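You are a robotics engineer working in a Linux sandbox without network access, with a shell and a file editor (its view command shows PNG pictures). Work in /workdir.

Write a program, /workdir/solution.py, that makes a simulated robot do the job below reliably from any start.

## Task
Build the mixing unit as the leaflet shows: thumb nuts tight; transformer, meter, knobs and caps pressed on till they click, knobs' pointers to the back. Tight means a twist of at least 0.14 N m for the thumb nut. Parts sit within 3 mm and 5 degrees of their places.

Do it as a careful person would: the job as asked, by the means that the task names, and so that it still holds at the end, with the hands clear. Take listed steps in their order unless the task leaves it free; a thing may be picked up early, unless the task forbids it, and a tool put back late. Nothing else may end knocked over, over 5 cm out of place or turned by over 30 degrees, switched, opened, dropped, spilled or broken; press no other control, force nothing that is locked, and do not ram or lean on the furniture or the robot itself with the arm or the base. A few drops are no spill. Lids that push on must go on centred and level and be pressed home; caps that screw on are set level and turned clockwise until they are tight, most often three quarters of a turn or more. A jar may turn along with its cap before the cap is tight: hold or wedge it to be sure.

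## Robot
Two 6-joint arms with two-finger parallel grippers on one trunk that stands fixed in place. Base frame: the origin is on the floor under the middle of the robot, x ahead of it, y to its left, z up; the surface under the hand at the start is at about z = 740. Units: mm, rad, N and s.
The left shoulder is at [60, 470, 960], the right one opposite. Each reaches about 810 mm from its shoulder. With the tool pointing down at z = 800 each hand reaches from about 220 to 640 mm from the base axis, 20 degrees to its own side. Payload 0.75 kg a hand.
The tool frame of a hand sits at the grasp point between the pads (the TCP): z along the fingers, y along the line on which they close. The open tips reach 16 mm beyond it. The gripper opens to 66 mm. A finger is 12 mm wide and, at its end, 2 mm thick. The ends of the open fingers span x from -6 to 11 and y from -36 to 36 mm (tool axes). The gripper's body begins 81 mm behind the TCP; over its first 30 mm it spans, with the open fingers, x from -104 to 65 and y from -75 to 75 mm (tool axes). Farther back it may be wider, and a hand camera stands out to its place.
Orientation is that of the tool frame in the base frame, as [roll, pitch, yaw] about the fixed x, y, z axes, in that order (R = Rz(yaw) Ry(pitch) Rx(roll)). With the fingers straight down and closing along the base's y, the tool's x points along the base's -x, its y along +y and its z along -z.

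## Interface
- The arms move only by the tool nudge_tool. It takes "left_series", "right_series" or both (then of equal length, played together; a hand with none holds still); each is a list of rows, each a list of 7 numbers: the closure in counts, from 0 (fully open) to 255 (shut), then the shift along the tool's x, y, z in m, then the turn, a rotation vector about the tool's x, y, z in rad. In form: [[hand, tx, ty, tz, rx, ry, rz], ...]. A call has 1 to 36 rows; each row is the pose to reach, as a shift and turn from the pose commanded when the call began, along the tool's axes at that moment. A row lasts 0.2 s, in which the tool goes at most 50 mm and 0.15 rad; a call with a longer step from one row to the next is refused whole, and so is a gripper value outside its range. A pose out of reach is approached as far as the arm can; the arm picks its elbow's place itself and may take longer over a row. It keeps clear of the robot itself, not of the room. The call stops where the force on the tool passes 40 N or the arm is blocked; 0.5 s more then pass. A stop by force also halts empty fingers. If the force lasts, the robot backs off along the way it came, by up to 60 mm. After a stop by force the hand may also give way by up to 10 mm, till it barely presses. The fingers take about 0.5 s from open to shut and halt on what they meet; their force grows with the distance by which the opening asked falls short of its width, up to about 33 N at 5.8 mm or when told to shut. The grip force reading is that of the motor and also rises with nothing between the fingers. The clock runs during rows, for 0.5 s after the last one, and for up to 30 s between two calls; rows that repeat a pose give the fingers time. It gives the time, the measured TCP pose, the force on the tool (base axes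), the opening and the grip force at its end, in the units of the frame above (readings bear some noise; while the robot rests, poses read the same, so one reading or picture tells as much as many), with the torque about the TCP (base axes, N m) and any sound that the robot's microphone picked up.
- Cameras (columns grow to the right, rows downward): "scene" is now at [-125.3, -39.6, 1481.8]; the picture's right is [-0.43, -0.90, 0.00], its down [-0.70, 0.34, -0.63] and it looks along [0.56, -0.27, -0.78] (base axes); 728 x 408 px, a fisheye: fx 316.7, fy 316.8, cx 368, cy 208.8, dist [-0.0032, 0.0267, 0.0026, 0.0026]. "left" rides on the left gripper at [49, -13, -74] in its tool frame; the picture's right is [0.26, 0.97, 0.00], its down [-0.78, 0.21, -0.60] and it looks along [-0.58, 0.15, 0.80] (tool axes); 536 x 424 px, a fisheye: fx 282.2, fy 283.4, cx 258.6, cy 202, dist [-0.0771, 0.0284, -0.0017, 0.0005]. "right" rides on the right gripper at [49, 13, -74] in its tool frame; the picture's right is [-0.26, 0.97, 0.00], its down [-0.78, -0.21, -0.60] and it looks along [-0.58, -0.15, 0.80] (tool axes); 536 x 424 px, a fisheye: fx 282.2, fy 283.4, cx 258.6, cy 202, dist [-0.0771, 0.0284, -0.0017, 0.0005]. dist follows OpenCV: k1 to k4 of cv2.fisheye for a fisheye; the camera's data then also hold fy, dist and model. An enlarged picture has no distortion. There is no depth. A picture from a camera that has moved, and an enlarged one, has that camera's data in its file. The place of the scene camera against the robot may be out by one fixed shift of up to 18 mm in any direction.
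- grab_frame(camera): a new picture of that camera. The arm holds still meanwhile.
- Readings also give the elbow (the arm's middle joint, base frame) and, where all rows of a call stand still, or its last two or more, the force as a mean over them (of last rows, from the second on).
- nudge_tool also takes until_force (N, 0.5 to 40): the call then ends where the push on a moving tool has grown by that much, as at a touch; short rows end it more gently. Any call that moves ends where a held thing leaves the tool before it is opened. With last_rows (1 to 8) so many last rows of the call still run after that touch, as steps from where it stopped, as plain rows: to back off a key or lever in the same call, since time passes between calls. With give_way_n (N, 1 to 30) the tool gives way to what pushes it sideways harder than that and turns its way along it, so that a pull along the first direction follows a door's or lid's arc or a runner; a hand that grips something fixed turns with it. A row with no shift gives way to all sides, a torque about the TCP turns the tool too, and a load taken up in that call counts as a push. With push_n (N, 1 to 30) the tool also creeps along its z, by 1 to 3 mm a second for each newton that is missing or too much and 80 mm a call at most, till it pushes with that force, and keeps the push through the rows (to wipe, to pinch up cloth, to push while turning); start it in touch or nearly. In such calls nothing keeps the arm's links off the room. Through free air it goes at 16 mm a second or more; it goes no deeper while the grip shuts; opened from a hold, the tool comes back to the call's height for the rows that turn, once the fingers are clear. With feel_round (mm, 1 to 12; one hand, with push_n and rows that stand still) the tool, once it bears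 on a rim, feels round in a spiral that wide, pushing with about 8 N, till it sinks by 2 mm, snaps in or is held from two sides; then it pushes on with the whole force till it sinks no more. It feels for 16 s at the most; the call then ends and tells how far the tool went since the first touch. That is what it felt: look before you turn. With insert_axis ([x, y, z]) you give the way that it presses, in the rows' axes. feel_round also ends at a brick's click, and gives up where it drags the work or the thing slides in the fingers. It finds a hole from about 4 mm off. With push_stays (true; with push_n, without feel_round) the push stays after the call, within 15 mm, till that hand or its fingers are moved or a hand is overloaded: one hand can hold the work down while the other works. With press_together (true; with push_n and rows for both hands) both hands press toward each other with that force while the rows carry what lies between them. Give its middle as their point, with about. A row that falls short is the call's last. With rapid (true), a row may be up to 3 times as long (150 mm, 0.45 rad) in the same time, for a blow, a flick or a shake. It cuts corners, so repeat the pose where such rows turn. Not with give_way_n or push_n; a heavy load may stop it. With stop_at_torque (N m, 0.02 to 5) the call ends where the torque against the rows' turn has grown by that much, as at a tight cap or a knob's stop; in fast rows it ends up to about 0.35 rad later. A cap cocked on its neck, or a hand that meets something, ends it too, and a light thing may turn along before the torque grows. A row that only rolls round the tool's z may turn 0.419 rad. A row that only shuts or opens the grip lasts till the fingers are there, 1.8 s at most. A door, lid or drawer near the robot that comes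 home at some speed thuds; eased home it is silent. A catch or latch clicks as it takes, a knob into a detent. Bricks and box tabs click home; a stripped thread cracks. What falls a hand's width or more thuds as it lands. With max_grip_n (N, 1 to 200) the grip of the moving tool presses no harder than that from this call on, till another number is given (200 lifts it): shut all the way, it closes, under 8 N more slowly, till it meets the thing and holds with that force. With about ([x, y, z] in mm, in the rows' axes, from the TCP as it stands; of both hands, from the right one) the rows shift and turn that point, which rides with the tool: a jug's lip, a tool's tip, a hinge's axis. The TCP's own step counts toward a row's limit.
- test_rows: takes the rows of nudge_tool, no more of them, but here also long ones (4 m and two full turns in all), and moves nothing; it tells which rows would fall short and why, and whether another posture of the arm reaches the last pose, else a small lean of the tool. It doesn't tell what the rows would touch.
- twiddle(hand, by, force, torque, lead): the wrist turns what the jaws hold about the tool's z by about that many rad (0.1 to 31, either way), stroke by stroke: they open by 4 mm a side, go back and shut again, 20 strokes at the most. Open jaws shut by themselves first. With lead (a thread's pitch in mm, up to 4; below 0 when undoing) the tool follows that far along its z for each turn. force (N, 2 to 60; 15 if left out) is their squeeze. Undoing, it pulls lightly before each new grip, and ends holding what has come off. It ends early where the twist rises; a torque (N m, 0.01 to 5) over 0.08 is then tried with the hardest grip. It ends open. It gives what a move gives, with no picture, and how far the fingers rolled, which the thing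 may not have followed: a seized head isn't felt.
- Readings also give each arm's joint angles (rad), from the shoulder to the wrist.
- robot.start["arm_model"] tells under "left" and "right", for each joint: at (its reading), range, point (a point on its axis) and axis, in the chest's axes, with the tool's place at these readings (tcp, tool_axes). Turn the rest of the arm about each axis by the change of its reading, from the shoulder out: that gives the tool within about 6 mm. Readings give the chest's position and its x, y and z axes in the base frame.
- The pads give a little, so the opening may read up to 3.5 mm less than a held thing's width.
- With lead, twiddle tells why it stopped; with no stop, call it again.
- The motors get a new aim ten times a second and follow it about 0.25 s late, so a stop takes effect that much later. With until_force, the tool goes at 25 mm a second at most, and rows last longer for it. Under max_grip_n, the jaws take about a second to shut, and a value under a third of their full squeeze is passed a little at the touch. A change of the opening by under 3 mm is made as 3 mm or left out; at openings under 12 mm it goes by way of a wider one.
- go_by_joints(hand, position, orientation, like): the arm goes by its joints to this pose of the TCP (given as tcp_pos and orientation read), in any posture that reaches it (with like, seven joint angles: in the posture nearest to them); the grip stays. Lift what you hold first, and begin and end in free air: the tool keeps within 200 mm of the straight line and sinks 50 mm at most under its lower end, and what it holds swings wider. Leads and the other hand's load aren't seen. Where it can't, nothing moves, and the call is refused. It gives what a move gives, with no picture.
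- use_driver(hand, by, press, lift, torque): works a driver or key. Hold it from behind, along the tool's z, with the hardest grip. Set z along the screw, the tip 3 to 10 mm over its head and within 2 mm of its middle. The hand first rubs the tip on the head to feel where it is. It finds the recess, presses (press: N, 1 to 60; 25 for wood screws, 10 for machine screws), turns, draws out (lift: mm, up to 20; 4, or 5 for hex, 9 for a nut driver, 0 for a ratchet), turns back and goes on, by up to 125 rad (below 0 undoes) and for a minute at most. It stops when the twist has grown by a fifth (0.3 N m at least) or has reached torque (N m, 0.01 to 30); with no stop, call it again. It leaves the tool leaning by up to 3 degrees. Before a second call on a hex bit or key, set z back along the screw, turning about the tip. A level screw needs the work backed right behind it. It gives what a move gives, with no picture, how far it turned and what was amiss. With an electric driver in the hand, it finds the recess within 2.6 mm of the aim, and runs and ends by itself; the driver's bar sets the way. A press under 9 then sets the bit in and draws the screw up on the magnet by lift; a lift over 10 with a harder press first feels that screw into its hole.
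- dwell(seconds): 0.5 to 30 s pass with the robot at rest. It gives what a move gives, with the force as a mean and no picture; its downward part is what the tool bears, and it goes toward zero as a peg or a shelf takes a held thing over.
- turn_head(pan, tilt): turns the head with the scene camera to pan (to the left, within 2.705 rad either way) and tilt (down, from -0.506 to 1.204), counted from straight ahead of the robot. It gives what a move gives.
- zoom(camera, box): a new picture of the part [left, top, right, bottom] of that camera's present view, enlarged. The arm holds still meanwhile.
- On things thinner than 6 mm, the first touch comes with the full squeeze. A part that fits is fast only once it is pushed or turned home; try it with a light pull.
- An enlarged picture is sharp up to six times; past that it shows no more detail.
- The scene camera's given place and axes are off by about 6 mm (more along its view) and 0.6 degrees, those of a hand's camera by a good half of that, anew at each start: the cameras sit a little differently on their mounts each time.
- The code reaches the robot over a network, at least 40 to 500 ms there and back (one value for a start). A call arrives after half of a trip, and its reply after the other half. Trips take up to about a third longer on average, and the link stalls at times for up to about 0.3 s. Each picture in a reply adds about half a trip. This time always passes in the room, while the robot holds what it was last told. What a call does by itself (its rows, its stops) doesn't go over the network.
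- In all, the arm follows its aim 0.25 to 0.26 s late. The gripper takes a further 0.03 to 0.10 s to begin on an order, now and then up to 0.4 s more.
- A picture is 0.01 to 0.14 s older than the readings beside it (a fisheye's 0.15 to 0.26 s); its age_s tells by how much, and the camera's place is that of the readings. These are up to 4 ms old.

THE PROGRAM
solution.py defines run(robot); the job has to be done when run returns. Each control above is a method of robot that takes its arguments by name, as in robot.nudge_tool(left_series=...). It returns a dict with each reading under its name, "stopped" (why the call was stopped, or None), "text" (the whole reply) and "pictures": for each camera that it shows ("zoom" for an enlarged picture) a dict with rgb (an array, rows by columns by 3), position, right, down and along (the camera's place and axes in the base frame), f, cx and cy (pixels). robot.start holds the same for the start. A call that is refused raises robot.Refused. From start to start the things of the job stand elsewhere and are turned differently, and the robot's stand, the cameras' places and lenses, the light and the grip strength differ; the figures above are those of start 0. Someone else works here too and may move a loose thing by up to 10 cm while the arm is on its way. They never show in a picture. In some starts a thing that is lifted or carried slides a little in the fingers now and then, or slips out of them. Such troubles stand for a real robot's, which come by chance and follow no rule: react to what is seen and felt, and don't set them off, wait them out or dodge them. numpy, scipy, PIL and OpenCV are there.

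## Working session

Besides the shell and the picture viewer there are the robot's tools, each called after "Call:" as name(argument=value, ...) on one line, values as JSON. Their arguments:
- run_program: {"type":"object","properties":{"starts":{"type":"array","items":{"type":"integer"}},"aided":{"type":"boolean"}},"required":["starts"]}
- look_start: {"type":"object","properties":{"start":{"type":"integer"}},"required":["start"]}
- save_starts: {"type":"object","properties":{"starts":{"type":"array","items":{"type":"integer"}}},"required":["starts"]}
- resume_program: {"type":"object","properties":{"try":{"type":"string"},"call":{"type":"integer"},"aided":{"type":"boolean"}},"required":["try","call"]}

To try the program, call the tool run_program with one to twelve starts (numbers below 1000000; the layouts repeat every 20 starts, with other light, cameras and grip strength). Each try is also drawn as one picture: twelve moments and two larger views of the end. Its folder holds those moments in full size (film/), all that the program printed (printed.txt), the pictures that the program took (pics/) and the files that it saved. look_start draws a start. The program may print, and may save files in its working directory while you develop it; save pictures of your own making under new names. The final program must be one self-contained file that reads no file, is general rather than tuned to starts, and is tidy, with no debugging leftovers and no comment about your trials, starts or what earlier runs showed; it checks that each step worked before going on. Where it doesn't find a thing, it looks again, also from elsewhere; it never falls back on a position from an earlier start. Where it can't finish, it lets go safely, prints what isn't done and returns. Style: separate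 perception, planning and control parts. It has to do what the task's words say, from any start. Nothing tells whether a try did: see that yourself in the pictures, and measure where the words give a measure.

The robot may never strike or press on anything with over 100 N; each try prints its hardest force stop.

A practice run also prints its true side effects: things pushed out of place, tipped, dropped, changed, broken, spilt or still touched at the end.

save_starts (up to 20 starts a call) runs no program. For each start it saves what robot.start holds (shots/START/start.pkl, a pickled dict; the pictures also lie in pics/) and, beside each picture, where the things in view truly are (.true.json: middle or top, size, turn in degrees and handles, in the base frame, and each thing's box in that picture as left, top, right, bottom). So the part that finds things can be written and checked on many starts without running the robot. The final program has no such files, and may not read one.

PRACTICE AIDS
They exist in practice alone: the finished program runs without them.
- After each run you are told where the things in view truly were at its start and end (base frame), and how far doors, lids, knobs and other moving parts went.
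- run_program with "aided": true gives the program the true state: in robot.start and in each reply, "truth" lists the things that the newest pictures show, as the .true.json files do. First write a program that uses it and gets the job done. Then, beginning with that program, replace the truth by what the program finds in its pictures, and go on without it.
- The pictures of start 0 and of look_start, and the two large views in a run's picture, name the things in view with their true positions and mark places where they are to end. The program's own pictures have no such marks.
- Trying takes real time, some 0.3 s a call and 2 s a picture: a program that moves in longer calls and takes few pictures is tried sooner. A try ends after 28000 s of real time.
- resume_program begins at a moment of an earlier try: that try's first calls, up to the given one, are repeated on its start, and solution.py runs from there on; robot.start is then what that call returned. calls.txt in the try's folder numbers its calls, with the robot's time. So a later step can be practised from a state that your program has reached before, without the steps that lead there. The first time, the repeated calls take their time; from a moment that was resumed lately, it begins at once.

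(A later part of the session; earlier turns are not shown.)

```bash
cd /workdir && cp -r src backup/src_1130 && cat src/n_hand.py
```

```text
# =====================================================================================
# Control: what a hand does with its arm and its camera
# =====================================================================================

SEARCH = [(0, 0), (0, 0), (0.9, 0), (-0.9, 0), (0, 0.9), (0, -0.9), (0, 0), (1.1, 1.1), (-1.1, -1.1), (1.1, -1.1),
          (-1.1, 1.1)]
CARRY_HEIGHT = 76.0
PRESSES = (8, 15, 22, 29, 35)
SHOVES = (3, 6, 9, 13, 18)
ENTERED = 1.2
BEARING_TORQUE, TIGHT, TWIST_STEP = 0.1, 0.225, 0.05


class Hand:
    def __init__(self, bench, name):
        self.bench, self.name = bench, name
        self.arm = Arm(bench.robot, name)
        self.camera = HandCamera(bench.robot, self.arm)
        self.parked = False
        self.held = self.hold = self.grip = None

    # ----- free air -----

    def park_pose(self):
        return drawn_in(self.arm, (-60 if self.name == "left" else -100) * DEG, 185, 1000)

    def draw_back(self):
        """Clears the head's view before anything is known: first straight back from the walls, then in."""
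        self.arm.send([shifted(self.arm.aim, (-120, 15 * self.arm.linkage.sense, 0))])
        self.arm.swing([self.arm.linkage.inverse(self.park_pose())])
        self.parked = True

    def park(self):
        if not self.parked:
            self._go(self.park_pose())
            self.parked = True

    def travel(self, goal):
        """Goes through free air to a pose, with the other arm out of the way."""
        for other in self.bench.hands:
            if other is not self:
                other.park()
        self.parked = False
        self._go(goal)

    def _go(self, goal):
        load = [apply(self.hold, self.held.shape.rows[::8, :3])] if self.held else []
        stops = route(self.arm, goal, self.bench.obstacles(), load)
        if stops is None:
            raise Trouble("there is no free way for the arm")
        if not self.arm.swing([self.arm.calibration.joints_for(T) for T in stops]):
            raise Trouble("the arm was stopped on its way")

    def glide(self, T):
        if not self.arm.glide(T):
            raise Trouble("the hand was stopped on its way")

    def rise(self):
        self.glide(clear_above(self.arm.tool, self.arm.opening, self.bench.obstacles()))

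    def calibrate(self):
        """Learns where the camera sits, and where the hand truly is, from looks at the large things."""
        arm, camera = self.arm, self.camera
        arm.calibration, camera.mount = Calibration(arm.linkage), camera.given_mount
        views = calibration_views(arm, camera.mount, self.bench.fixtures, self.bench.obstacles(), 10)
        self.travel(views[0][1])
        fingers = []
        for opening in (46, 30, 14):
            arm.open_to(opening)
            fingers.append(camera.finger_view())
        score = camera.find_mount(fingers)
        log('mount', score, difference(camera.mount, camera.given_mount) * SC)
        if score < 0.6:
            raise Trouble(f"the {self.name} camera does not make out its fingers")
        arm.open_to(0)
        shots = []
        for fixture, T in views:
            self.travel(T)
            shots.append((fixture, fixture.T, camera.wide().in_frame(arm.tool), arm.joints))
        self.bench.look_from_head()
        if any(gap(fixture.T, T)[0] > 3 for fixture, T, *_ in shots):
            raise Trouble("something was moved during the calibration")
        for reach, rolls in ((45, (-0.05, 0, 0.05)), (20, (0,)), (8, (0,))):
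            sightings = []
            for fixture, T, picture, q in shots:
                view = picture.in_frame(inv(arm.calibration.true_pose(q)))
                fit = locate(fixture.shape, T, [view], [8, 8, 8, 0.05, 0.05, 0.05], reach, rolls, view.camera[:3, 3])
                if fit.score > 0.6:
                    sightings.append((q, T @ inv(fit.T) @ view.camera))
            misfits = arm.calibration.learn(sightings, camera.mount) if sightings else np.zeros(0)
            log('misfits', misfits, 'hand', arm.calibration.errors[18:] * SC)
        if (misfits < 3.5).sum() < max(5, 0.7 * len(shots)):
            raise Trouble(f"the {self.name} camera does not see things where the head saw them")

    # ----- looks -----

    def sight(self, fixture, wide=None):
        """The pose of the case, the board or the panel as the hand sees it from where it is."""
        wide = wide or self.camera.wide()
        fits = []
        for reach, rolls in ((12, (0,)), (50, (0, 0.06, -0.06, 0.13, -0.13))):
            if not fits or fits[0].score < fixture.sure:
                fits.append(locate(fixture.shape, fixture.T, [wide], [6, 6, 2, 0.012, 0.012, 0.04], reach, rolls))
        fit = max(fits, key=lambda fit: fit.score)
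        log('    sight', fixture.name, [round(f.score, 2) for f in fits], fit.count, difference(fit.T, fixture.T) * SC)
        snap(wide, [(fixture.shape, fit.T)], 'sight')
        if fit.score < max(fixture.sure - 0.09, 0.6) or fit.count < 60:
            raise Trouble(f"the {fixture.name} is not where it was")
        fixture.T = laid_flat(fit.T)
        return fit.T

    def close_up(self, point, width):
        return self.camera.enlarged(self.camera.wide(), point, width)

    def follow_up(self, thing):
        """Where a thing lies just now, as seen from over it."""
        if isinstance(thing, Fixture):
            return self.sight(thing)
        picture = self.close_up(thing.centre, 70)
        fit = track(thing.kind, thing.T, picture, [4, 4, 0.8, 0.02, 0.02, 0.2], 7)
        log('    track', round(fit.score, 2), difference(fit.T, thing.T) * SC)
        snap(picture, [(thing.shape, fit.T)], 'track')
        if fit.score < 0.55:
            raise Trouble(f"the {thing.name} is not where it was")
        thing.T = nearest_turn(thing.period, fit.T, thing.T)
        return thing.T

    def check_hold(self, also=None):
        """Measures how the held thing lies in the hand; gives a wide picture and a close one that also shows a point."""
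        if self.arm.opening < self.grip.width - 4.5:
            raise Trouble(f"the {self.held.name} has slipped out of the fingers")
        wide, tool = self.camera.wide(), self.arm.tool
        if isinstance(self.held, Fixture):
            close = wide
            picture = wide.in_frame(tool)
            fit = fit_held(self.held, self.hold, picture)
        else:
            middle = apply(tool @ self.hold, self.held.kind.middle)
            close = self.camera.enlarged(wide, *((middle, 62) if also is None else (0.6 * middle + 0.4 * also, 85)))
            picture = close.in_frame(tool)
            fit = track(self.held.kind, self.hold, picture, [2, 0.5, 0.8, 0.02, 0.04, 0.1], 4)
            fit.T = nearest_turn(self.held.period, fit.T, self.hold)
        log('    hold', round(fit.score, 2), difference(fit.T @ inv(self.hold) @ pose(p=PAD), pose(p=PAD)) * SC, self.arm.opening)
        snap(picture, [(self.held.shape, fit.T)], 'hold')
        if fit.score < (self.held.sure - 0.15 if close is wide else 0.45):
            raise Trouble(f"the {self.held.name} is not in the hand as it should be")
        self.hold = fit.T
        for picture in (wide, close):
            picture.blockers = picture.blockers + [(self.held.shape, tool @ self.hold, 1.5)]
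        return wide, close

    # ----- taking and leaving -----

    def take(self, thing, grip):
        """Comes down on a thing, shuts the fingers on it and lifts it."""
        arm = self.arm
        thing.inspected = False
        T = thing.T @ grip.coming
        self.travel(clear_above(T, grip.opening, self.bench.obstacles()))
        arm.open_to(grip.opening)
        planned = thing.T
        seen = self.follow_up(thing)
        T = shifted(turned(T, rz(rotvec(seen @ inv(planned))[2]), apply(T, PAD)), apply(seen @ grip.coming, PAD) - apply(T, PAD))
        if gap(seen, planned)[1] > 0.3 or arm_room(arm, T, self.bench.obstacles()) < 7:
            raise Trouble(f"the {thing.name} does not lie as it seemed to")
        self.glide(shifted(T, way_up(T) * 14))
        self.glide(shifted(T, way_up(T) * 1.0))
        arm.settle(T, within=1.3, tries=2)
        log('    at grip', difference(arm.tool @ pose(p=PAD), T @ pose(p=PAD)) * SC)
        miss = norm(apply(arm.tool, PAD) - apply(T, PAD))
        if grip.sink:
            arm.dip(arm.tool[2, 3] - T[2, 3] + grip.sink)
        if miss > 4.5 or not -4 < arm.shut() - grip.width < 2.5:
            log('    shut', arm.opening, grip.width)
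            arm.open_to(grip.opening)
            self.rise()
            raise Trouble(f"the fingers did not close on the {thing.name} as they should")
        self.held, self.grip = thing, grip
        self.hold = as_held(grip, inv(arm.tool) @ seen)
        if isinstance(thing, Fixture):
            arm.load = (self.hold[:3, 3], -thing.weight * EZ)
        self.glide(shifted(T, EZ * HOVER))
        self.check_hold()

    def let_go(self):
        """Opens the fingers and rises from what they held."""
        arm = self.arm
        self.held.T = arm.tool @ self.hold
        self.held, arm.load = None, NO_LOAD
        arm.open_to(arm.opening + FINGER_GAP)
        self.rise()

    def put_down(self, goal):
        T = goal @ inv(self.hold)
        (self.glide if isinstance(self.held, Fixture) else self.travel)(shifted(T, EZ * HOVER))
        self.glide(shifted(T, EZ * 5))
        self.arm.dip(self.arm.tool[2, 3] - T[2, 3] + 1.5)
        log('    put', difference(self.arm.tool @ self.hold, goal) * SC)
        self.let_go()

    def back_off(self):
        """Rises clear of the work; with the board or the panel it returns to over where that lay."""
        arm = self.arm
        if self.held and arm.opening < self.grip.width - 4.5:
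            if self.held in self.bench.parts:
                self.bench.parts.remove(self.held)
                self.bench.lost_at = arm.tool[:3, 3] * (1, 1, 0) + EZ * MAT_TOP
            self.held, arm.load = None, NO_LOAD
        if isinstance(self.held, Fixture):
            try:
                self.carry_to(self.held.T)
            except Trouble:
                self.put_back_blindly()
        elif not self.parked and arm.tool[2, 3] < MAT_TOP + 125:
            self.glide(shifted(arm.tool, EZ * (MAT_TOP + 125 - arm.tool[2, 3])))

    def put_back_blindly(self):
        """Takes the board or the panel back to where it lay, however it hangs in the hand."""
        self.hold = shifted(inv(self.grip.G), -self.grip.sink / 2 * EZ)
        high = shifted(self.held.T @ inv(self.hold), EZ * 125)
        self.glide(shifted(self.arm.tool, EZ * (high[2, 3] - self.arm.tool[2, 3])))
        self.glide(high)
        self.put_down(self.held.T)

    def carry_to(self, goal):
        """Levels the board or the panel, and carries it over all that stands on the mat to over a pose."""
        for _ in range(4):
            hold = self.hold
            self.glide(laid_flat(self.arm.tool @ hold, MAT_TOP + CARRY_HEIGHT) @ inv(hold))
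            self.check_hold()
            if gap(hold, self.hold)[1] < 0.03:
                break
        self.glide(laid_flat(goal, MAT_TOP + CARRY_HEIGHT) @ inv(self.hold))

    def put_aside(self):
        bench, thing = self.bench, self.held
        if isinstance(thing, Fixture):
            places = (shifted(thing.T, d) for d in sorted(grid(*[np.arange(-60, 61, 15)] * 2, [0]), key=norm))
            goal = next((T for T in places if distance_to(bench.things(), footprint(thing, T)) > 6), thing.T)
            self.carry_to(goal)
        else:
            spots = free_spots(bench.right.arm, bench.mat, bench.things(), thing.centre)
            poses, costs = resting_goals(thing.kind, spots)(self.grip)
            costs = costs + awkwardness(self.arm, poses @ inv(self.hold))
            goal = next((poses[i] for i in np.argsort(costs) if can_reach_in(
                self.arm, poses[i] @ inv(self.hold), self.grip.width + FINGER_GAP, bench.obstacles())), thing.T)
        self.put_down(goal)

    # ----- fitting -----

    def height_over(self, seat):
        return (self.arm.tool @ self.hold)[2, 3] - seat[2, 3]

    def dip_into(self, seat, entry, depth, lever, clearance=4.5):
        """Sets the held thing right over a seat, which it meets entry mm higher up, and lowers it by depth from there.

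        A first dip through free air shows how much of a dip the shoulder's friction withholds.
        """
        arm = self.arm
        ready = arm.before_dip(shifted(seat @ inv(self.hold), EZ * entry), clearance)
        if gap(ready, arm.tool)[0] > 4:
            self.glide(ready)
        arm.settle(ready, self.hold[:3, 3], lever, within=0.35 + lever / 1000)
        arm.dip(self.height_over(seat) - entry - 1.2)
        withheld = np.clip(self.height_over(seat) - entry - 1.2, 0, 3)
        log('      withheld', round(self.height_over(seat) - entry - 1.2, 2), difference(arm.tool @ self.hold, seat)[:2])
        arm.dip(self.height_over(seat) - entry + depth + withheld)

    def enter_fixture(self, place, entry, clearance, aside):
        """Lowers the board or the panel into its place in the case, which shows best when it is so far aside."""
        arm, case, first_hold = self.arm, self.bench.case, self.hold
        for offset in SEARCH:
            self.glide(shifted(case.T @ place @ inv(self.hold), aside + EZ * entry))
            seat = self.sight(case, self.check_hold()[0]) @ place
            self.dip_into(shifted(seat, (*offset, 0)), entry, 4.5, 110.0, clearance)
            self.check_hold()
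            log('   dip', offset, difference(arm.tool @ self.hold, seat) * SC, arm.reading('contact_force'))
            if self.height_over(seat) < entry - 2.3:
                arm.work_down((seat - arm.tool @ self.hold)[:3, 3] * (0.5, 0.5, 1) - EZ)
                self.check_hold()
                log('   sunk', difference(arm.tool @ self.hold, seat) * SC, arm.reading('contact_force'))
                if apply(arm.tool @ self.hold, self.held.corners)[:, 2].max() - seat[2, 3] < 0.6 * entry:
                    return
            self.glide(shifted(arm.tool, EZ * 28))
            self.check_hold()
            if gap(self.hold, first_hold)[1] > 0.13:
                raise Trouble(f"the {self.held.name} has turned in the fingers")
        raise Trouble(f"the {self.held.name} does not go in")

    def enter_part(self, seat, place):
        """Sets the held part on its seat, in the turn that the place has, and pushes it home."""
        arm, case = self.arm, self.bench.case
        shape = seat.shape_on(case.shape)

        def beside():
            T = case.T @ place @ inv(self.hold)
            return shifted(T, EZ * (seat.entry + 12) - unit(T[:3, 0] * (1, 1, 0)) * (seat.kind.size.max() / 2 + 12))

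        def aim():
            self.glide(beside())
            point = apply(case.T @ place, EZ * seat.entry)
            wide, close = self.check_hold(point)
            T = self.sight(case, wide)
            fit = fit_seat(shape, T, close, point)
            log('    seat', round(fit.score, 2), fit.count, difference(fit.T, T)[:3], fit.sigma[:3])
            snap(close, [(shape, fit.T)], 'seat')
            return (fit.T if fit.score > 0.45 else T) @ place

        self.travel(shifted(beside(), EZ * 25))
        for offset in SEARCH:
            if offset == (0, 0):
                T = aim()
            clicks = arm.clicks
            self.dip_into(shifted(T, (*offset, 0)), seat.entry, 3.5, 12.0)
            log('   dip', offset, 'sunk', round(seat.entry - self.height_over(T), 2), difference(arm.tool @ self.hold, T) * SC, arm.reading('contact_force'))
            if self.height_over(T) < seat.entry - ENTERED:
                arm.sink(self.height_over(T) - 3 * (seat.kind is NUT))
                log('   sunk', difference(arm.tool @ self.hold, T) * SC)
                if seat.kind in (KNOB, MASTER) and arm.clicks == clicks:
                    self.turn_pointer(T)
                if seat.kind is not NUT and (arm.clicks > clicks or self.press(self.height_over(T))):
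                    return
                self.check_hold()
                if self.height_over(T) < seat.entry - ENTERED - 1:
                    return
            arm.dip(self.height_over(T) - seat.entry - 3.5)
        raise Trouble(f"the {self.held.name} does not go in")

    def turn_pointer(self, seat):
        """Turns the held knob on its shaft till it points as its seat does."""
        for _ in range(3):
            self.check_hold()
            knob = self.arm.tool @ self.hold
            off = rotvec(knob @ inv(seat))[2]
            log('   pointer', round(off / DEG, 1))
            if abs(off) < 2 * DEG:
                break
            self.arm.spin(self.arm.tool, knob[:3, 3], off)

    def press(self, depth):
        """Presses so far down, harder each time; gives whether something clicked."""
        T, clicks = shifted(self.arm.tool, -EZ * depth), self.arm.clicks
        for force in PRESSES:
            free = self.arm.press(T, force)
            log('   press', force, difference(self.arm.tool, T) * SC, self.arm.reading('contact_force'), self.arm.clicks - clicks)
            if self.arm.clicks > clicks or not free:
                break
        return self.arm.clicks > clicks

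    def come_down(self, point, opening, leans):
        """Brings the fingertips to a point on the unit, with as little turning as there is room for."""
        arm, around = self.arm, self.bench.obstacles(*self.bench.parts)
        poses = np.array([Grip(point, yaw, lean, 0.0).G for yaw in np.arange(0, 360, 15) * DEG for lean in leans])
        costs = awkwardness(arm, poses) + [0.3 * gap(T, arm.tool)[1] for T in poses]
        T = next((T for T in poses[np.argsort(costs)] if can_reach_in(arm, T, opening, around)), None)
        if T is None:
            raise Trouble("the hand can't reach down there")
        self.travel(shifted(T, EZ * HOVER))
        arm.open_to(opening)
        self.glide(shifted(T, EZ * 14))
        self.glide(T)

    def press_top(self, part, depth):
        """Presses with the shut fingers on a part that stands so far proud; gives whether it clicked."""
        self.come_down(apply(part.T, EZ * (part.kind.height + 3)), 0.0, UPRIGHT_LEANS)
        clicked = self.press(depth + 3)
        self.rise()
        self.arm.open_to(45)
        return clicked

    def look_at_mounted(self, part, seat):
        """The pose of a part against the seat that it has been set on, or None if it is not to be seen there."""
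        case = self.bench.case
        wide = self.camera.wide()
        T = self.sight(case, wide) @ seat.place
        close = self.camera.enlarged(wide, apply(T, part.kind.middle), 62)
        close.blockers = close.blockers + [(case.shape, T @ inv(seat.place), -0.3)]
        fits = [track(part.kind, T @ pose(p=EZ * height), close, [0.7, 0.7, 3, 0.015, 0.015, 0.1], 1.5)
                for height in np.linspace(0, seat.entry, 3)]
        fit = max(fits, key=lambda fit: fit.score)
        part.T = nearest_turn(part.kind.period, fit.T, T)
        log('   mounted', part.name, [round(f.score, 2) for f in fits], difference(part.T, T) * SC, [(t['centre'], t['foot_top_z'], t['yaw'], t['tilt']) for t in RB.lasttruth if norm(np.array(t['centre']) - part.centre) < 22 and part.kind.name in t['name']])
        snap(close, [(part.shape, fit.T)], 'mounted')
        return inv(T) @ part.T if fit.score > 0.6 else None

    def screw_down(self, nut, bears):
        """Runs a nut down its stud in strokes till it bears, which it may do from the first, and tightens it."""
        arm, around, home = self.arm, self.bench.obstacles(), nut.centre
        wide_open = NUT.size[0] + 10

        def round_nut():
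            return Grip(nut.centre - EZ * 4, heading(-arm.tool[:, 0]), 0.0, 0.0).G

        self.come_down(nut.centre - EZ * 4, wide_open, [0.0])
        limit = BEARING_TORQUE
        for stroke in range(20):
            arm.spin(round_nut(), nut.centre, free_turn(arm, round_nut(), nut.centre, -1, around))
            fit = track(NUT, nut.T, self.close_up(nut.centre, 70), [3, 3, 1, 0.005, 0.005, 0.1], 6)
            if fit.score < 0.55:
                raise Trouble("the thumb nut is no longer between the fingers")
            nut.T = fit.T
            arm.settle(round_nut(), within=0.8, tries=3)
            if abs(arm.shut() - NUT.size[0]) > 4:
                raise Trouble("the fingers did not close on the thumb nut")
            if bears and self.tighten():
                arm.open_to(wide_open)
                return self.rise()
            back = np.clip(home - nut.centre, (-3, -3, 0), (3, 3, 0)) * (1, 1, 0) - EZ * 0.7
            turn = free_turn(arm, arm.tool, nut.centre, 1, around)
            bears = not arm.spin(arm.tool, nut.centre, turn, back, 0.13, stop_at_torque=limit) or stroke > 9
            log('   stroke', round(fit.score, 2), nut.centre - home, round(turn, 1), bears, arm.reading('torque'), arm.opening, round(arm.joints[5], 1))
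            if arm.opening < NUT.size[0] - 6:
                raise Trouble("the fingers have slipped off the thumb nut")
            limit = min(limit + 0.012 * bears, 0.16)
            arm.open_to(wide_open)
        raise Trouble("the thumb nut does not get tight")

    def tighten(self):
        """Twists on in small steps while something resists; gives whether it has withstood the full twist twice in a row.

        The fingers pass on that much only just after the nut's flats, so they may have to slip on to the next.
        """
        torques = [0.0]
        while min(torques[-2:]) < TIGHT and len(torques) < (26 if max(torques) > 0.14 else 13):
            torques.append(self.arm.twist(TWIST_STEP))
        log('   tighten', torques)
        return min(torques[-2:]) >= TIGHT

    def shove(self, case, goal):
        """Slides the case along its length to a pose, with the open fingers against one of its walls."""
        arm = self.arm
        sense = np.sign((inv(case.T) @ goal)[0, 3])
        around = self.bench.obstacles()
        P = next((P for P in shoving_poses(case.shape, sense)
                  if all(can_reach_in(arm, T @ P, FULL_OPENING, obstacles)
                         for T, obstacles in ((case.T, around), (goal, around[:2])))), None)
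        if P is None:
            raise Trouble("the case is out of reach")
        self.travel(case.T @ shifted(P, EZ * 45))
        arm.open_to(FULL_OPENING)
        self.glide(self.sight(case) @ P)
        touching = shifted(P, sense * 12 * EX)
        way = sense * goal[:3, 0]
        for force in SHOVES:
            arm.load = (PAD, -force * way)
            free = arm.glide(goal @ touching, 7.0, free=False)
            log('   shove', force, difference(arm.tool, goal @ touching) * SC, arm.reading('contact_force'))
            if not free or way @ (goal @ touching - arm.tool)[:3, 3] < 3:
                break
        arm.load = NO_LOAD
        case.T = laid_flat(arm.tool @ inv(touching))
        self.glide(shifted(arm.tool, -way * 12))
        self.glide(shifted(arm.tool, EZ * 45))
        self.sight(case)
```

```bash
cd /workdir && cat src/h_control.py src/p_job.py
```

```text
# =====================================================================================
# Control: moving one soft arm to true poses
# =====================================================================================

STIFFNESS = np.array([90.0, 330.0, 300.0, 25.0, 130.0, 10.0])
SCATTER = np.array([0.9, 1.5, 3.0, 1.5, 2.5, 1.7]) * 1e-3
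NO_LOAD = (np.zeros(3), np.zeros(3))
ROW_SHIFT, ROW_TURN, MOST_ROWS = 48.0, 0.14, 36


class Arm:
    """One arm with its hand. Its joints stop short of their aims, so each move allows for that lag."""

    def __init__(self, robot, name):
        self.robot, self.name = robot, name
        self.linkage = Linkage(name)
        self.calibration = Calibration(self.linkage)
        self.reply = robot.start
        self.read = self.aim = self._read_pose()
        self.aim_is_known = False
        self.closure = 0
        self.trim = np.zeros((2, 6))
        self.load = NO_LOAD
        self.clicks = 0

    def reading(self, key):
        return self.reply[f"{self.name}_{key}"]

    def _read_pose(self):
        return pose(Rotation.from_euler("xyz", self.reading("orientation")).as_matrix(), self.reading("tcp_pos"))

    def _take(self, reply, aim):
        """Notes a reply; gives whether the call ran freely to its end."""
        self.reply = reply
        self.read = self._read_pose()
        self.aim = self.read if reply["stopped"] else aim
        self.aim_is_known &= not reply["stopped"]
        self.clicks += any(sound in reply["text"].lower() for sound in ("click", "snap"))
        return not reply["stopped"] and "leant on" not in reply["text"]

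    @property
    def joints(self):
        return self.linkage.inverse(self.read)

    @property
    def tool(self):
        return self.calibration.true_pose(self.joints)

    @property
    def shoulder(self):
        return self.linkage.shoulder + self.calibration.errors[:3]

    @property
    def opening(self):
        return self.reading("opening")

    def jacobian(self, q, point):
        origins, axes, read = self.linkage.frames(q)
        return twists(origins, axes, apply(read, point))

    def give(self, q, point, force):
        """How far each joint yields to a force in N on a point of the tool."""
        return force @ self.jacobian(q, point)[:3] / 1000 / STIFFNESS

    def lag(self, q, way):
        """Where each joint comes to rest against its aim when it moves this way (1, -1, or 0 for not at all)."""
        reach = norm(self.linkage.wrist_offset(self.linkage.forward(q))[:2])
        sag = np.array([0, 4.5 + 0.0335 * reach, 5, 0, 1, 0]) * 1e-3 + self.give(q, *self.load)
        friction = np.array([2.3, 4.5 + 0.018 * reach, 6, 2.8, 4, 2.5]) * 1e-3
        return sag - way * friction + ((1 + way) * self.trim[0] + (1 - way) * self.trim[1]) / 2

    def send(self, aims, **options):
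        """Runs rows to these commanded poses, with more rows where a step is too long."""
        path = [self.aim]
        for T in aims:
            shift, turn = gap(T, path[-1])
            n = int(max(shift / ROW_SHIFT, turn / ROW_TURN) / (3 if options.get("rapid") else 1)) + 1
            path += [blend(path[-1], T, k / n) for k in range(1, n + 1)]
        for first in range(1, len(path), MOST_ROWS):
            chunk = path[first:first + MOST_ROWS]
            rows = [[int(self.closure), *(D[:3, 3] / 1000).tolist(), *rotvec(D).tolist()]
                    for D in inv(self.aim) @ np.array(chunk)]
            if not self._take(self.robot.nudge_tool(**{f"{self.name}_series": rows}, **options), chunk[-1]):
                return False
        return True

    def set_aim_anew(self):
        """Rows count from the aim, which a stop leaves unknown. A move by the joints, to where they are, sets it."""
        q = self.joints
        aim = self.linkage.forward(q - self.lag(q, 0))
        with suppress(self.robot.Refused):
            reply = self.robot.go_by_joints(hand=self.name, position=aim[:3, 3].tolist(), like=np.insert(q, 2, 0).tolist(),
                                            orientation=Rotation.from_matrix(aim[:3, :3]).as_euler("xyz").tolist())
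            self.aim_is_known = True
            self._take(reply, aim)

    def swing(self, stops):
        """Goes through free air, by the joints' straight way from one stop to the next; gives whether it got there."""
        path = [self.joints]
        for q in stops:
            poses = [self.linkage.forward(between) for between in np.linspace(path[-1], q, 9)]
            shift, turn = np.sum([gap(a, b) for a, b in zip(poses, poses[1:])], 0)
            rows = max(shift / 55, turn / 0.22) + min(max(shift / 10, turn / 0.05), 3)
            path += list(path[-1] + np.outer(1 - np.cos(np.linspace(0, np.pi, int(rows) + 2)[1:]), q - path[-1]) / 2)
        return self.follow(path[1:], free=False, rapid=True) and gap(self.read, poses[-1])[0] < 20

    def follow(self, path, free=True, **options):
        """Leads the joints along a path. At its end the aims go to the middle of the friction, where nothing creeps."""
        if not self.aim_is_known:
            self.set_aim_anew()
        stops = np.array([self.joints, *path])
        ways = np.sign(np.diff(stops, axis=0)) * (np.ptp(stops, axis=0) > 3e-4)
        aims = [q - self.lag(q, way) for q, way in zip([*stops, stops[-1]], [ways[0], *ways, 0])]
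        done = self.send([self.linkage.forward(q) for q in aims], **options)
        if done and free and self.aim_is_known:
            miss = np.clip(self.joints - stops[-1], -0.01, 0.01)
            self.trim += 0.3 * miss * np.array([ways[-1] > 0, ways[-1] < 0])
        return done

    def glide(self, T, stride=12.0, **how):
        """Goes straight to a true pose, and slows down towards it."""
        start = self.tool
        shift, turn = gap(T, start)
        shares = 1 - np.linspace(1, 0, int(max(shift, 200 * turn) / stride) + 3)[1:] ** 2
        return self.follow([self.calibration.joints_for(blend(start, T, share)) for share in shares], **how)

    def settle(self, T, point=PAD, lever=25.0, within=0.35, tries=16):
        """Sets a point of the tool right for a dip, with the few joints that do it best.

        A turn counts as much as it moves something lever mm from the point. Each try comes out a little by chance.
        """
        for tried in range(tries):
            q = self.joints
            J = self.jacobian(q, point)
            weights = np.diag([1, 1, 0.35, lever / 2, lever / 2, lever])
            weights[:2, 2] = -J[:2, 1] / J[2, 1]
            wanted = weights @ difference(T @ pose(p=point), self.tool @ pose(p=point))
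            choices = []
            for used in grid(*[(0, 1)] * 6):
                A = weights @ J * used
                step = np.linalg.solve(A.T @ A + 100 * np.eye(6), A.T @ wanted)
                choices.append((norm(A @ step - wanted) ** 2 + norm(A * SCATTER) ** 2 + 100 * step @ step, step))
            step = min(choices, key=lambda choice: choice[0])[1]
            log('      settle', wanted, step * 1e3)
            if norm(wanted) < within * (1 + tried / 8) or not step.any():
                break
            self.follow([q + 0.7 * step, q + step])

    def dipped(self, q, depth):
        """The joints after the shoulder alone has lowered the tool; no other move is as true to its line."""
        return q - np.eye(6)[1] * depth / self.jacobian(q, PAD)[2, 1]

    def before_dip(self, T, depth):
        return self.calibration.true_pose(self.dipped(self.calibration.joints_for(T), -depth))

    def dip(self, depth):
        q = self.joints
        return self.follow([self.dipped(q, d) for d in np.linspace(0, depth, int(abs(depth) / 2.5) + 2)[1:]], free=False)

    def sink(self, depth):
        """Goes straight down from where it is, as far as it can."""
        return self.glide(shifted(self.tool, -depth * EZ), 4.0, free=False)

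    def work_down(self, shift):
        """Makes a shift with a small circling, which frees what catches on an edge."""
        T, shares = self.tool, np.linspace(0, 1, 22)[1:]
        circling = [rz(4 * np.pi * s) @ EX * (2, 4, 0) * min(1, 5 * (1 - s)) for s in shares]
        path = [shifted(T, round_about + shift * min(1, 1.5 * s)) for s, round_about in zip(shares, circling)]
        return self.follow([self.calibration.joints_for(P) for P in path], free=False)

    def press(self, T, force):
        """Goes down to a true pose just below, bears on with about so many N, and eases off."""
        q = self.calibration.joints_for(T)
        give = self.give(q, PAD, -force * EZ)
        way = np.tanh((q - self.calibration.joints_for(shifted(T, EZ * 5))) / 0.002)
        aims = [q - self.lag(q, way) + share * give for share in (0, 0.25, 0.5, 0.75, 1, 1, 1, 0.5)]
        return self.send([self.linkage.forward(aim) for aim in [*aims, q - self.lag(q, 0)]])

    def spin(self, T, centre, angle, shift=np.zeros(3), pace=0.38, **options):
        """Turns the hand from a true pose, clockwise about the upright through a point, and shifts it on the way."""
        shares = np.linspace(0, 1, int(abs(angle) / pace) + 2)[1:]
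        path = [self.calibration.joints_for(shifted(turned(T, rz(-angle * s), centre), shift * s)) for s in shares]
        return self.follow(path, free=False, rapid=True, **options)

    def twist(self, angle):
        """Winds the wrist's aim on clockwise; gives the torque against that in N m."""
        self.send([self.aim @ pose(rz(angle))] * 4)
        return self.reading("torque")[2]

    def open_to(self, opening):
        self.closure = int(np.clip(round(255 * (1 - opening / FULL_OPENING)), 0, 255))
        self.send([self.aim] * 3)

    def shut(self):
        self.open_to(0.0)
        return self.opening


# =====================================================================================
# The job, step by step
# =====================================================================================

BOARD_PLACE, PANEL_PLACE = pose(p=(0, 0, BOARD_LEVEL)), pose(p=(0, 0, PANEL_LEVEL))
UPRIGHT_REACH = 573.0
TRIES = 6


class Job:
    def __init__(self, bench):
        self.bench, self.case, self.hand = bench, bench.case, bench.right
        self.troubled = False
        self.drawn = 0.0
        self.mounted = {}
        self.clicked = set()

    def steps(self):
        """What is to be done, in the leaflet's order."""
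        def fitting(step, seats):
            return [(f"the {seat.name} at {seat.place[:2, 3]}", partial(step, seat)) for seat in seats]

        return ([(f"the {hand.name} hand's calibration", hand.calibrate) for hand in self.bench.hands]
                + [("the board", self.seat_board)] + fitting(self.press_on, BOARD_SEATS)
                + [("the panel", self.seat_panel)] + fitting(self.screw_on, NUT_SEATS)
                + fitting(self.press_on, KNOB_SEATS + CAP_SEATS) + [("the unit's return to its place", self.push_case_back)])

    def attempt(self, step):
        """Tries a step a few times; gives whether it got done."""
        for _ in range(TRIES):
            try:
                if self.troubled:
                    self.bench.recover()
                    self.troubled = False
                step()
                return True
            except (Trouble, self.bench.robot.Refused) as trouble:
                print(f"Trouble: {trouble}.")
                log('TROUBLE', trouble)
                self.troubled = True
        return False

    def stud_reach(self, T):
        """How far the right arm has to reach for the farthest stud of the case."""
        return np.linalg.norm((apply(T, np.c_[STUDS, np.zeros(4)]) - self.hand.arm.shoulder)[:, :2], axis=1).max()

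    def draw_case_near(self):
        """Pulls the case so far forward that the upright right hand reaches all of its studs."""
        mat = self.bench.mat
        for _ in range(3):
            T = self.case.T
            square = pose(mat[:3, :3], T[:3, 3])
            for needed in range(0, 200, 2):
                goal = square @ pose(p=-EX * needed)
                back = (inv(mat) @ goal)[0, 3]
                if back < -116 or (back < 22 and self.stud_reach(goal) < UPRIGHT_REACH):
                    break
            log('case needs', needed)
            if needed < 14:
                return
            self.hand.shove(self.case, goal)
            self.drawn += gap(self.case.T, T)[0]

    def push_case_back(self):
        if self.drawn > 15:
            T = self.case.T
            self.hand.shove(self.case, T @ pose(p=EX * self.drawn))
            self.drawn -= gap(self.case.T, T)[0]
        if self.drawn > 30:
            raise Trouble("the unit did not slide back")

    def plan_move(self, hand, fixture, grips, start, goal):
        around = self.bench.obstacles(fixture)
        return next(carries(hand.arm, start, grips, seat_goals(goal, 2 * np.pi),
                            around + [(fixture.shape, start)], around + [(fixture.shape, goal)]), None)

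    def plan_board(self, start):
        return self.plan_move(self.hand, self.bench.board, board_grips("right"), start, self.case.T @ BOARD_PLACE)

    def bring_board_near(self, cost):
        """Has the left hand set the board down where the right hand takes it at less than this cost, if it can."""
        bench, board = self.bench, self.bench.board
        options = []
        for shift in grid([0, -15, -30, -45], [-30, -45, -60, -85], [0]):
            T = shifted(board.T, bench.mat[:3, :3] @ shift)
            if distance_to(bench.things(board), footprint(board, T)) > 8:
                first, second = self.plan_move(bench.left, board, board_grips("left"), board.T, T), self.plan_board(T)
                if first and second and second.cost < cost:
                    options.append((0.5 * first.cost + second.cost, first))
        if options:
            plan = min(options, key=lambda option: option[0])[1]
            log('near', plan.goal[:2, 3] - board.T[:2, 3], angle_between(plan.grip.G[:3, 2], -EZ) / DEG)
            bench.left.take(board, plan.grip)
            bench.left.put_down(plan.goal)

    def lower_into_case(self, fixture, plan, place, entry, clearance, aside):
        hand = self.hand
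        log('grip', plan.cost, angle_between(plan.grip.G[:3, 2], -EZ) / DEG)
        hand.take(fixture, plan.grip)
        hand.carry_to(shifted(plan.goal, aside))
        hand.sight(self.case, hand.check_hold()[0])
        hand.enter_fixture(place, entry, clearance, aside)
        hand.let_go()
        self.bench.fixtures.remove(fixture)
        self.case.shape.add(fixture.shape, place[:3, 3])
        self.case.shape.drop_covered_edges()

    def seat_board(self):
        board = self.bench.board
        self.draw_case_near()
        plan = self.plan_board(board.T)
        if not plan or plan.cost > 1.7:
            self.bring_board_near(plan.cost - 0.3 if plan else np.inf)
            plan = self.plan_board(board.T)
        if not plan:
            raise Trouble("the board is out of reach")
        self.lower_into_case(board, plan, BOARD_PLACE, PEG_TOP - BOARD_LEVEL, 4.5, EZ * 18)

    def seat_panel(self):
        panel = self.bench.panel
        self.draw_case_near()
        plan = self.plan_move(self.hand, panel, panel_grips(), panel.T, self.case.T @ PANEL_PLACE)
        if not plan:
            raise Trouble("the panel is out of reach")
        self.lower_into_case(panel, plan, PANEL_PLACE, STUD_TOP - PANEL_LEVEL + 0.7, 9.5, np.array([15, 90, 18]))

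    def plan_fit(self, part, seat, leans):
        if part.tilt > STEEP:
            return None
        goals = seat_goals(self.case.T @ seat.place, part.kind.period)
        grips = part_grips(part, leans)
        return next(carries(self.hand.arm, part.T, grips, goals, self.bench.obstacles(), self.bench.obstacles(part)), None)

    def relays(self, part, T):
        """The ways for either hand to take a part that lies at T and leave it on a free spot, the best first."""
        bench, moved = self.bench, Part(part.kind, part.colour, T)
        spots = free_spots(self.hand.arm, bench.mat, bench.things(part), moved.centre)
        around = bench.obstacles(part)
        return heapq.merge(*(carries(hand.arm, T, part_grips(moved, TURNING_LEANS), resting_goals(part.kind, spots),
                                     around + [(part.shape, T)], around) for hand in bench.hands),
                           key=lambda plan: plan.cost)

    def plan_relay(self, part):
        """A move that leaves a part upright, or else one after which it can be set upright."""
        tried = []
        for plan in islice(self.relays(part, part.T), 300):
            if stands(plan.goal):
                return plan
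            if len(tried) < 12 and all(gap(plan.goal, other.goal)[1] > 0.6 for other in tried[-4:]):
                tried.append(plan)
                if any(stands(after.goal) for after in islice(self.relays(part, plan.goal), 1)):
                    return plan
        if not tried:
            raise Trouble(f"the {part.name} is out of reach")
        return tried[np.random.randint(len(tried))]

    def make_ready(self, seat):
        """Has a part laid anew till the right hand can take it for its seat; gives the part and the plan for that."""
        for moves in range(7):
            part = self.bench.find(seat)
            plan = self.plan_fit(part, seat, UPRIGHT_LEANS[:None if moves else 3])
            if plan:
                return part, plan
            if self.bench.inspect_neighbours(part):
                continue
            plan = self.plan_relay(part)
            log('relay', part.name, plan.hand, round(plan.cost, 2), [round(angle_between((T @ plan.grip.G)[:3, 2], -EZ) / DEG) for T in (part.T, plan.goal)], plan.goal[:3, 3], plan.goal[2, 2])
            hand = getattr(self.bench, plan.hand)
            hand.take(part, plan.grip)
            hand.put_down(plan.goal)
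        raise Trouble(f"the {seat.name} does not come to stand within reach")

    def set_on(self, seat):
        """Fetches a part for a seat that has none yet, and sets it on."""
        hand = self.hand
        if seat in self.mounted:
            self.mounted[seat].T = self.case.T @ seat.place
            return
        part, plan = self.make_ready(seat)
        log('fit', part.name, round(plan.cost, 2), round(angle_between(plan.grip.G[:3, 2], -EZ) / DEG))
        hand.take(part, plan.grip)
        clicks = hand.arm.clicks
        hand.enter_part(seat, inv(self.case.T) @ plan.goal)
        self.mounted[seat] = part
        if hand.arm.clicks > clicks:
            self.clicked.add(seat)
        hand.let_go()

    def standing(self, seat):
        """How high the part on a seat stands over its place. One that has not clicked and can't be seen there is lost."""
        bench, hand, part = self.bench, self.hand, self.mounted[seat]
        middle = apply(self.case.T @ seat.place, part.kind.middle)
        views = (plan_view(hand.arm, hand.camera.mount, middle, bench.obstacles(), side) for side in (-EX, EY, -EY))
        here = hand.arm.tool
        for T in chain([here] * (norm(here[:3, 3] - middle) < 90), (T for T in views if T is not None)):
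            if T is not here:
                hand.travel(T)
                hand.arm.open_to(50)
            offset = hand.look_at_mounted(part, seat)
            if offset is not None:
                return offset[2, 3]
        if seat in self.clicked:
            return 0.0
        bench.parts.remove(self.mounted.pop(seat))
        bench.lost_at = middle
        raise Trouble(f"the {part.name} has not stayed on its seat")

    def join(self, seat):
        part = self.mounted[seat]
        self.bench.parts.remove(part)
        self.bench.open_seats.remove(seat)
        self.case.shape.add(part.shape, seat.place[:3, 3])

    def press_on(self, seat):
        self.draw_case_near()
        self.set_on(seat)
        height = self.standing(seat)
        if seat not in self.clicked:
            if self.hand.press_top(self.mounted[seat], height):
                self.clicked.add(seat)
            height = self.standing(seat)
        if height > (seat.entry - 1 if seat in self.clicked else 0.6):
            self.clicked.discard(seat)
            raise Trouble(f"the {seat.name} has not gone home")
        self.join(seat)

    def screw_on(self, seat):
        self.draw_case_near()
        begun = seat in self.mounted
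        self.set_on(seat)
        self.standing(seat)
        self.hand.screw_down(self.mounted[seat], begun)
        if self.standing(seat) > 3.6:
            raise Trouble("the thumb nut has seized before it is down")
        self.join(seat)

    def leave(self):
        """Puts down what the hands still hold, and takes them clear."""
        self.attempt(lambda: [hand.park() for hand in self.bench.hands])


def run(robot):
    robot = wrapped(robot)
    bench = Bench(robot)
    try:
        bench.survey()
    except Trouble as trouble:
        print(f"Nothing is done: {trouble}.")
        return
    carry_out(Job(bench), 0)


def carry_out(job, first):
    steps = job.steps()
    for k in range(first, len(steps)):
        log('STEP', k, steps[k][0])
        if not job.attempt(steps[k][1]):
            print(f"Not done: {steps[k][0]} and the {len(steps) - k - 1} steps after it.")
            break
        checkpoint(f's{k}', job)
    job.leave()
    log('END', k)
```

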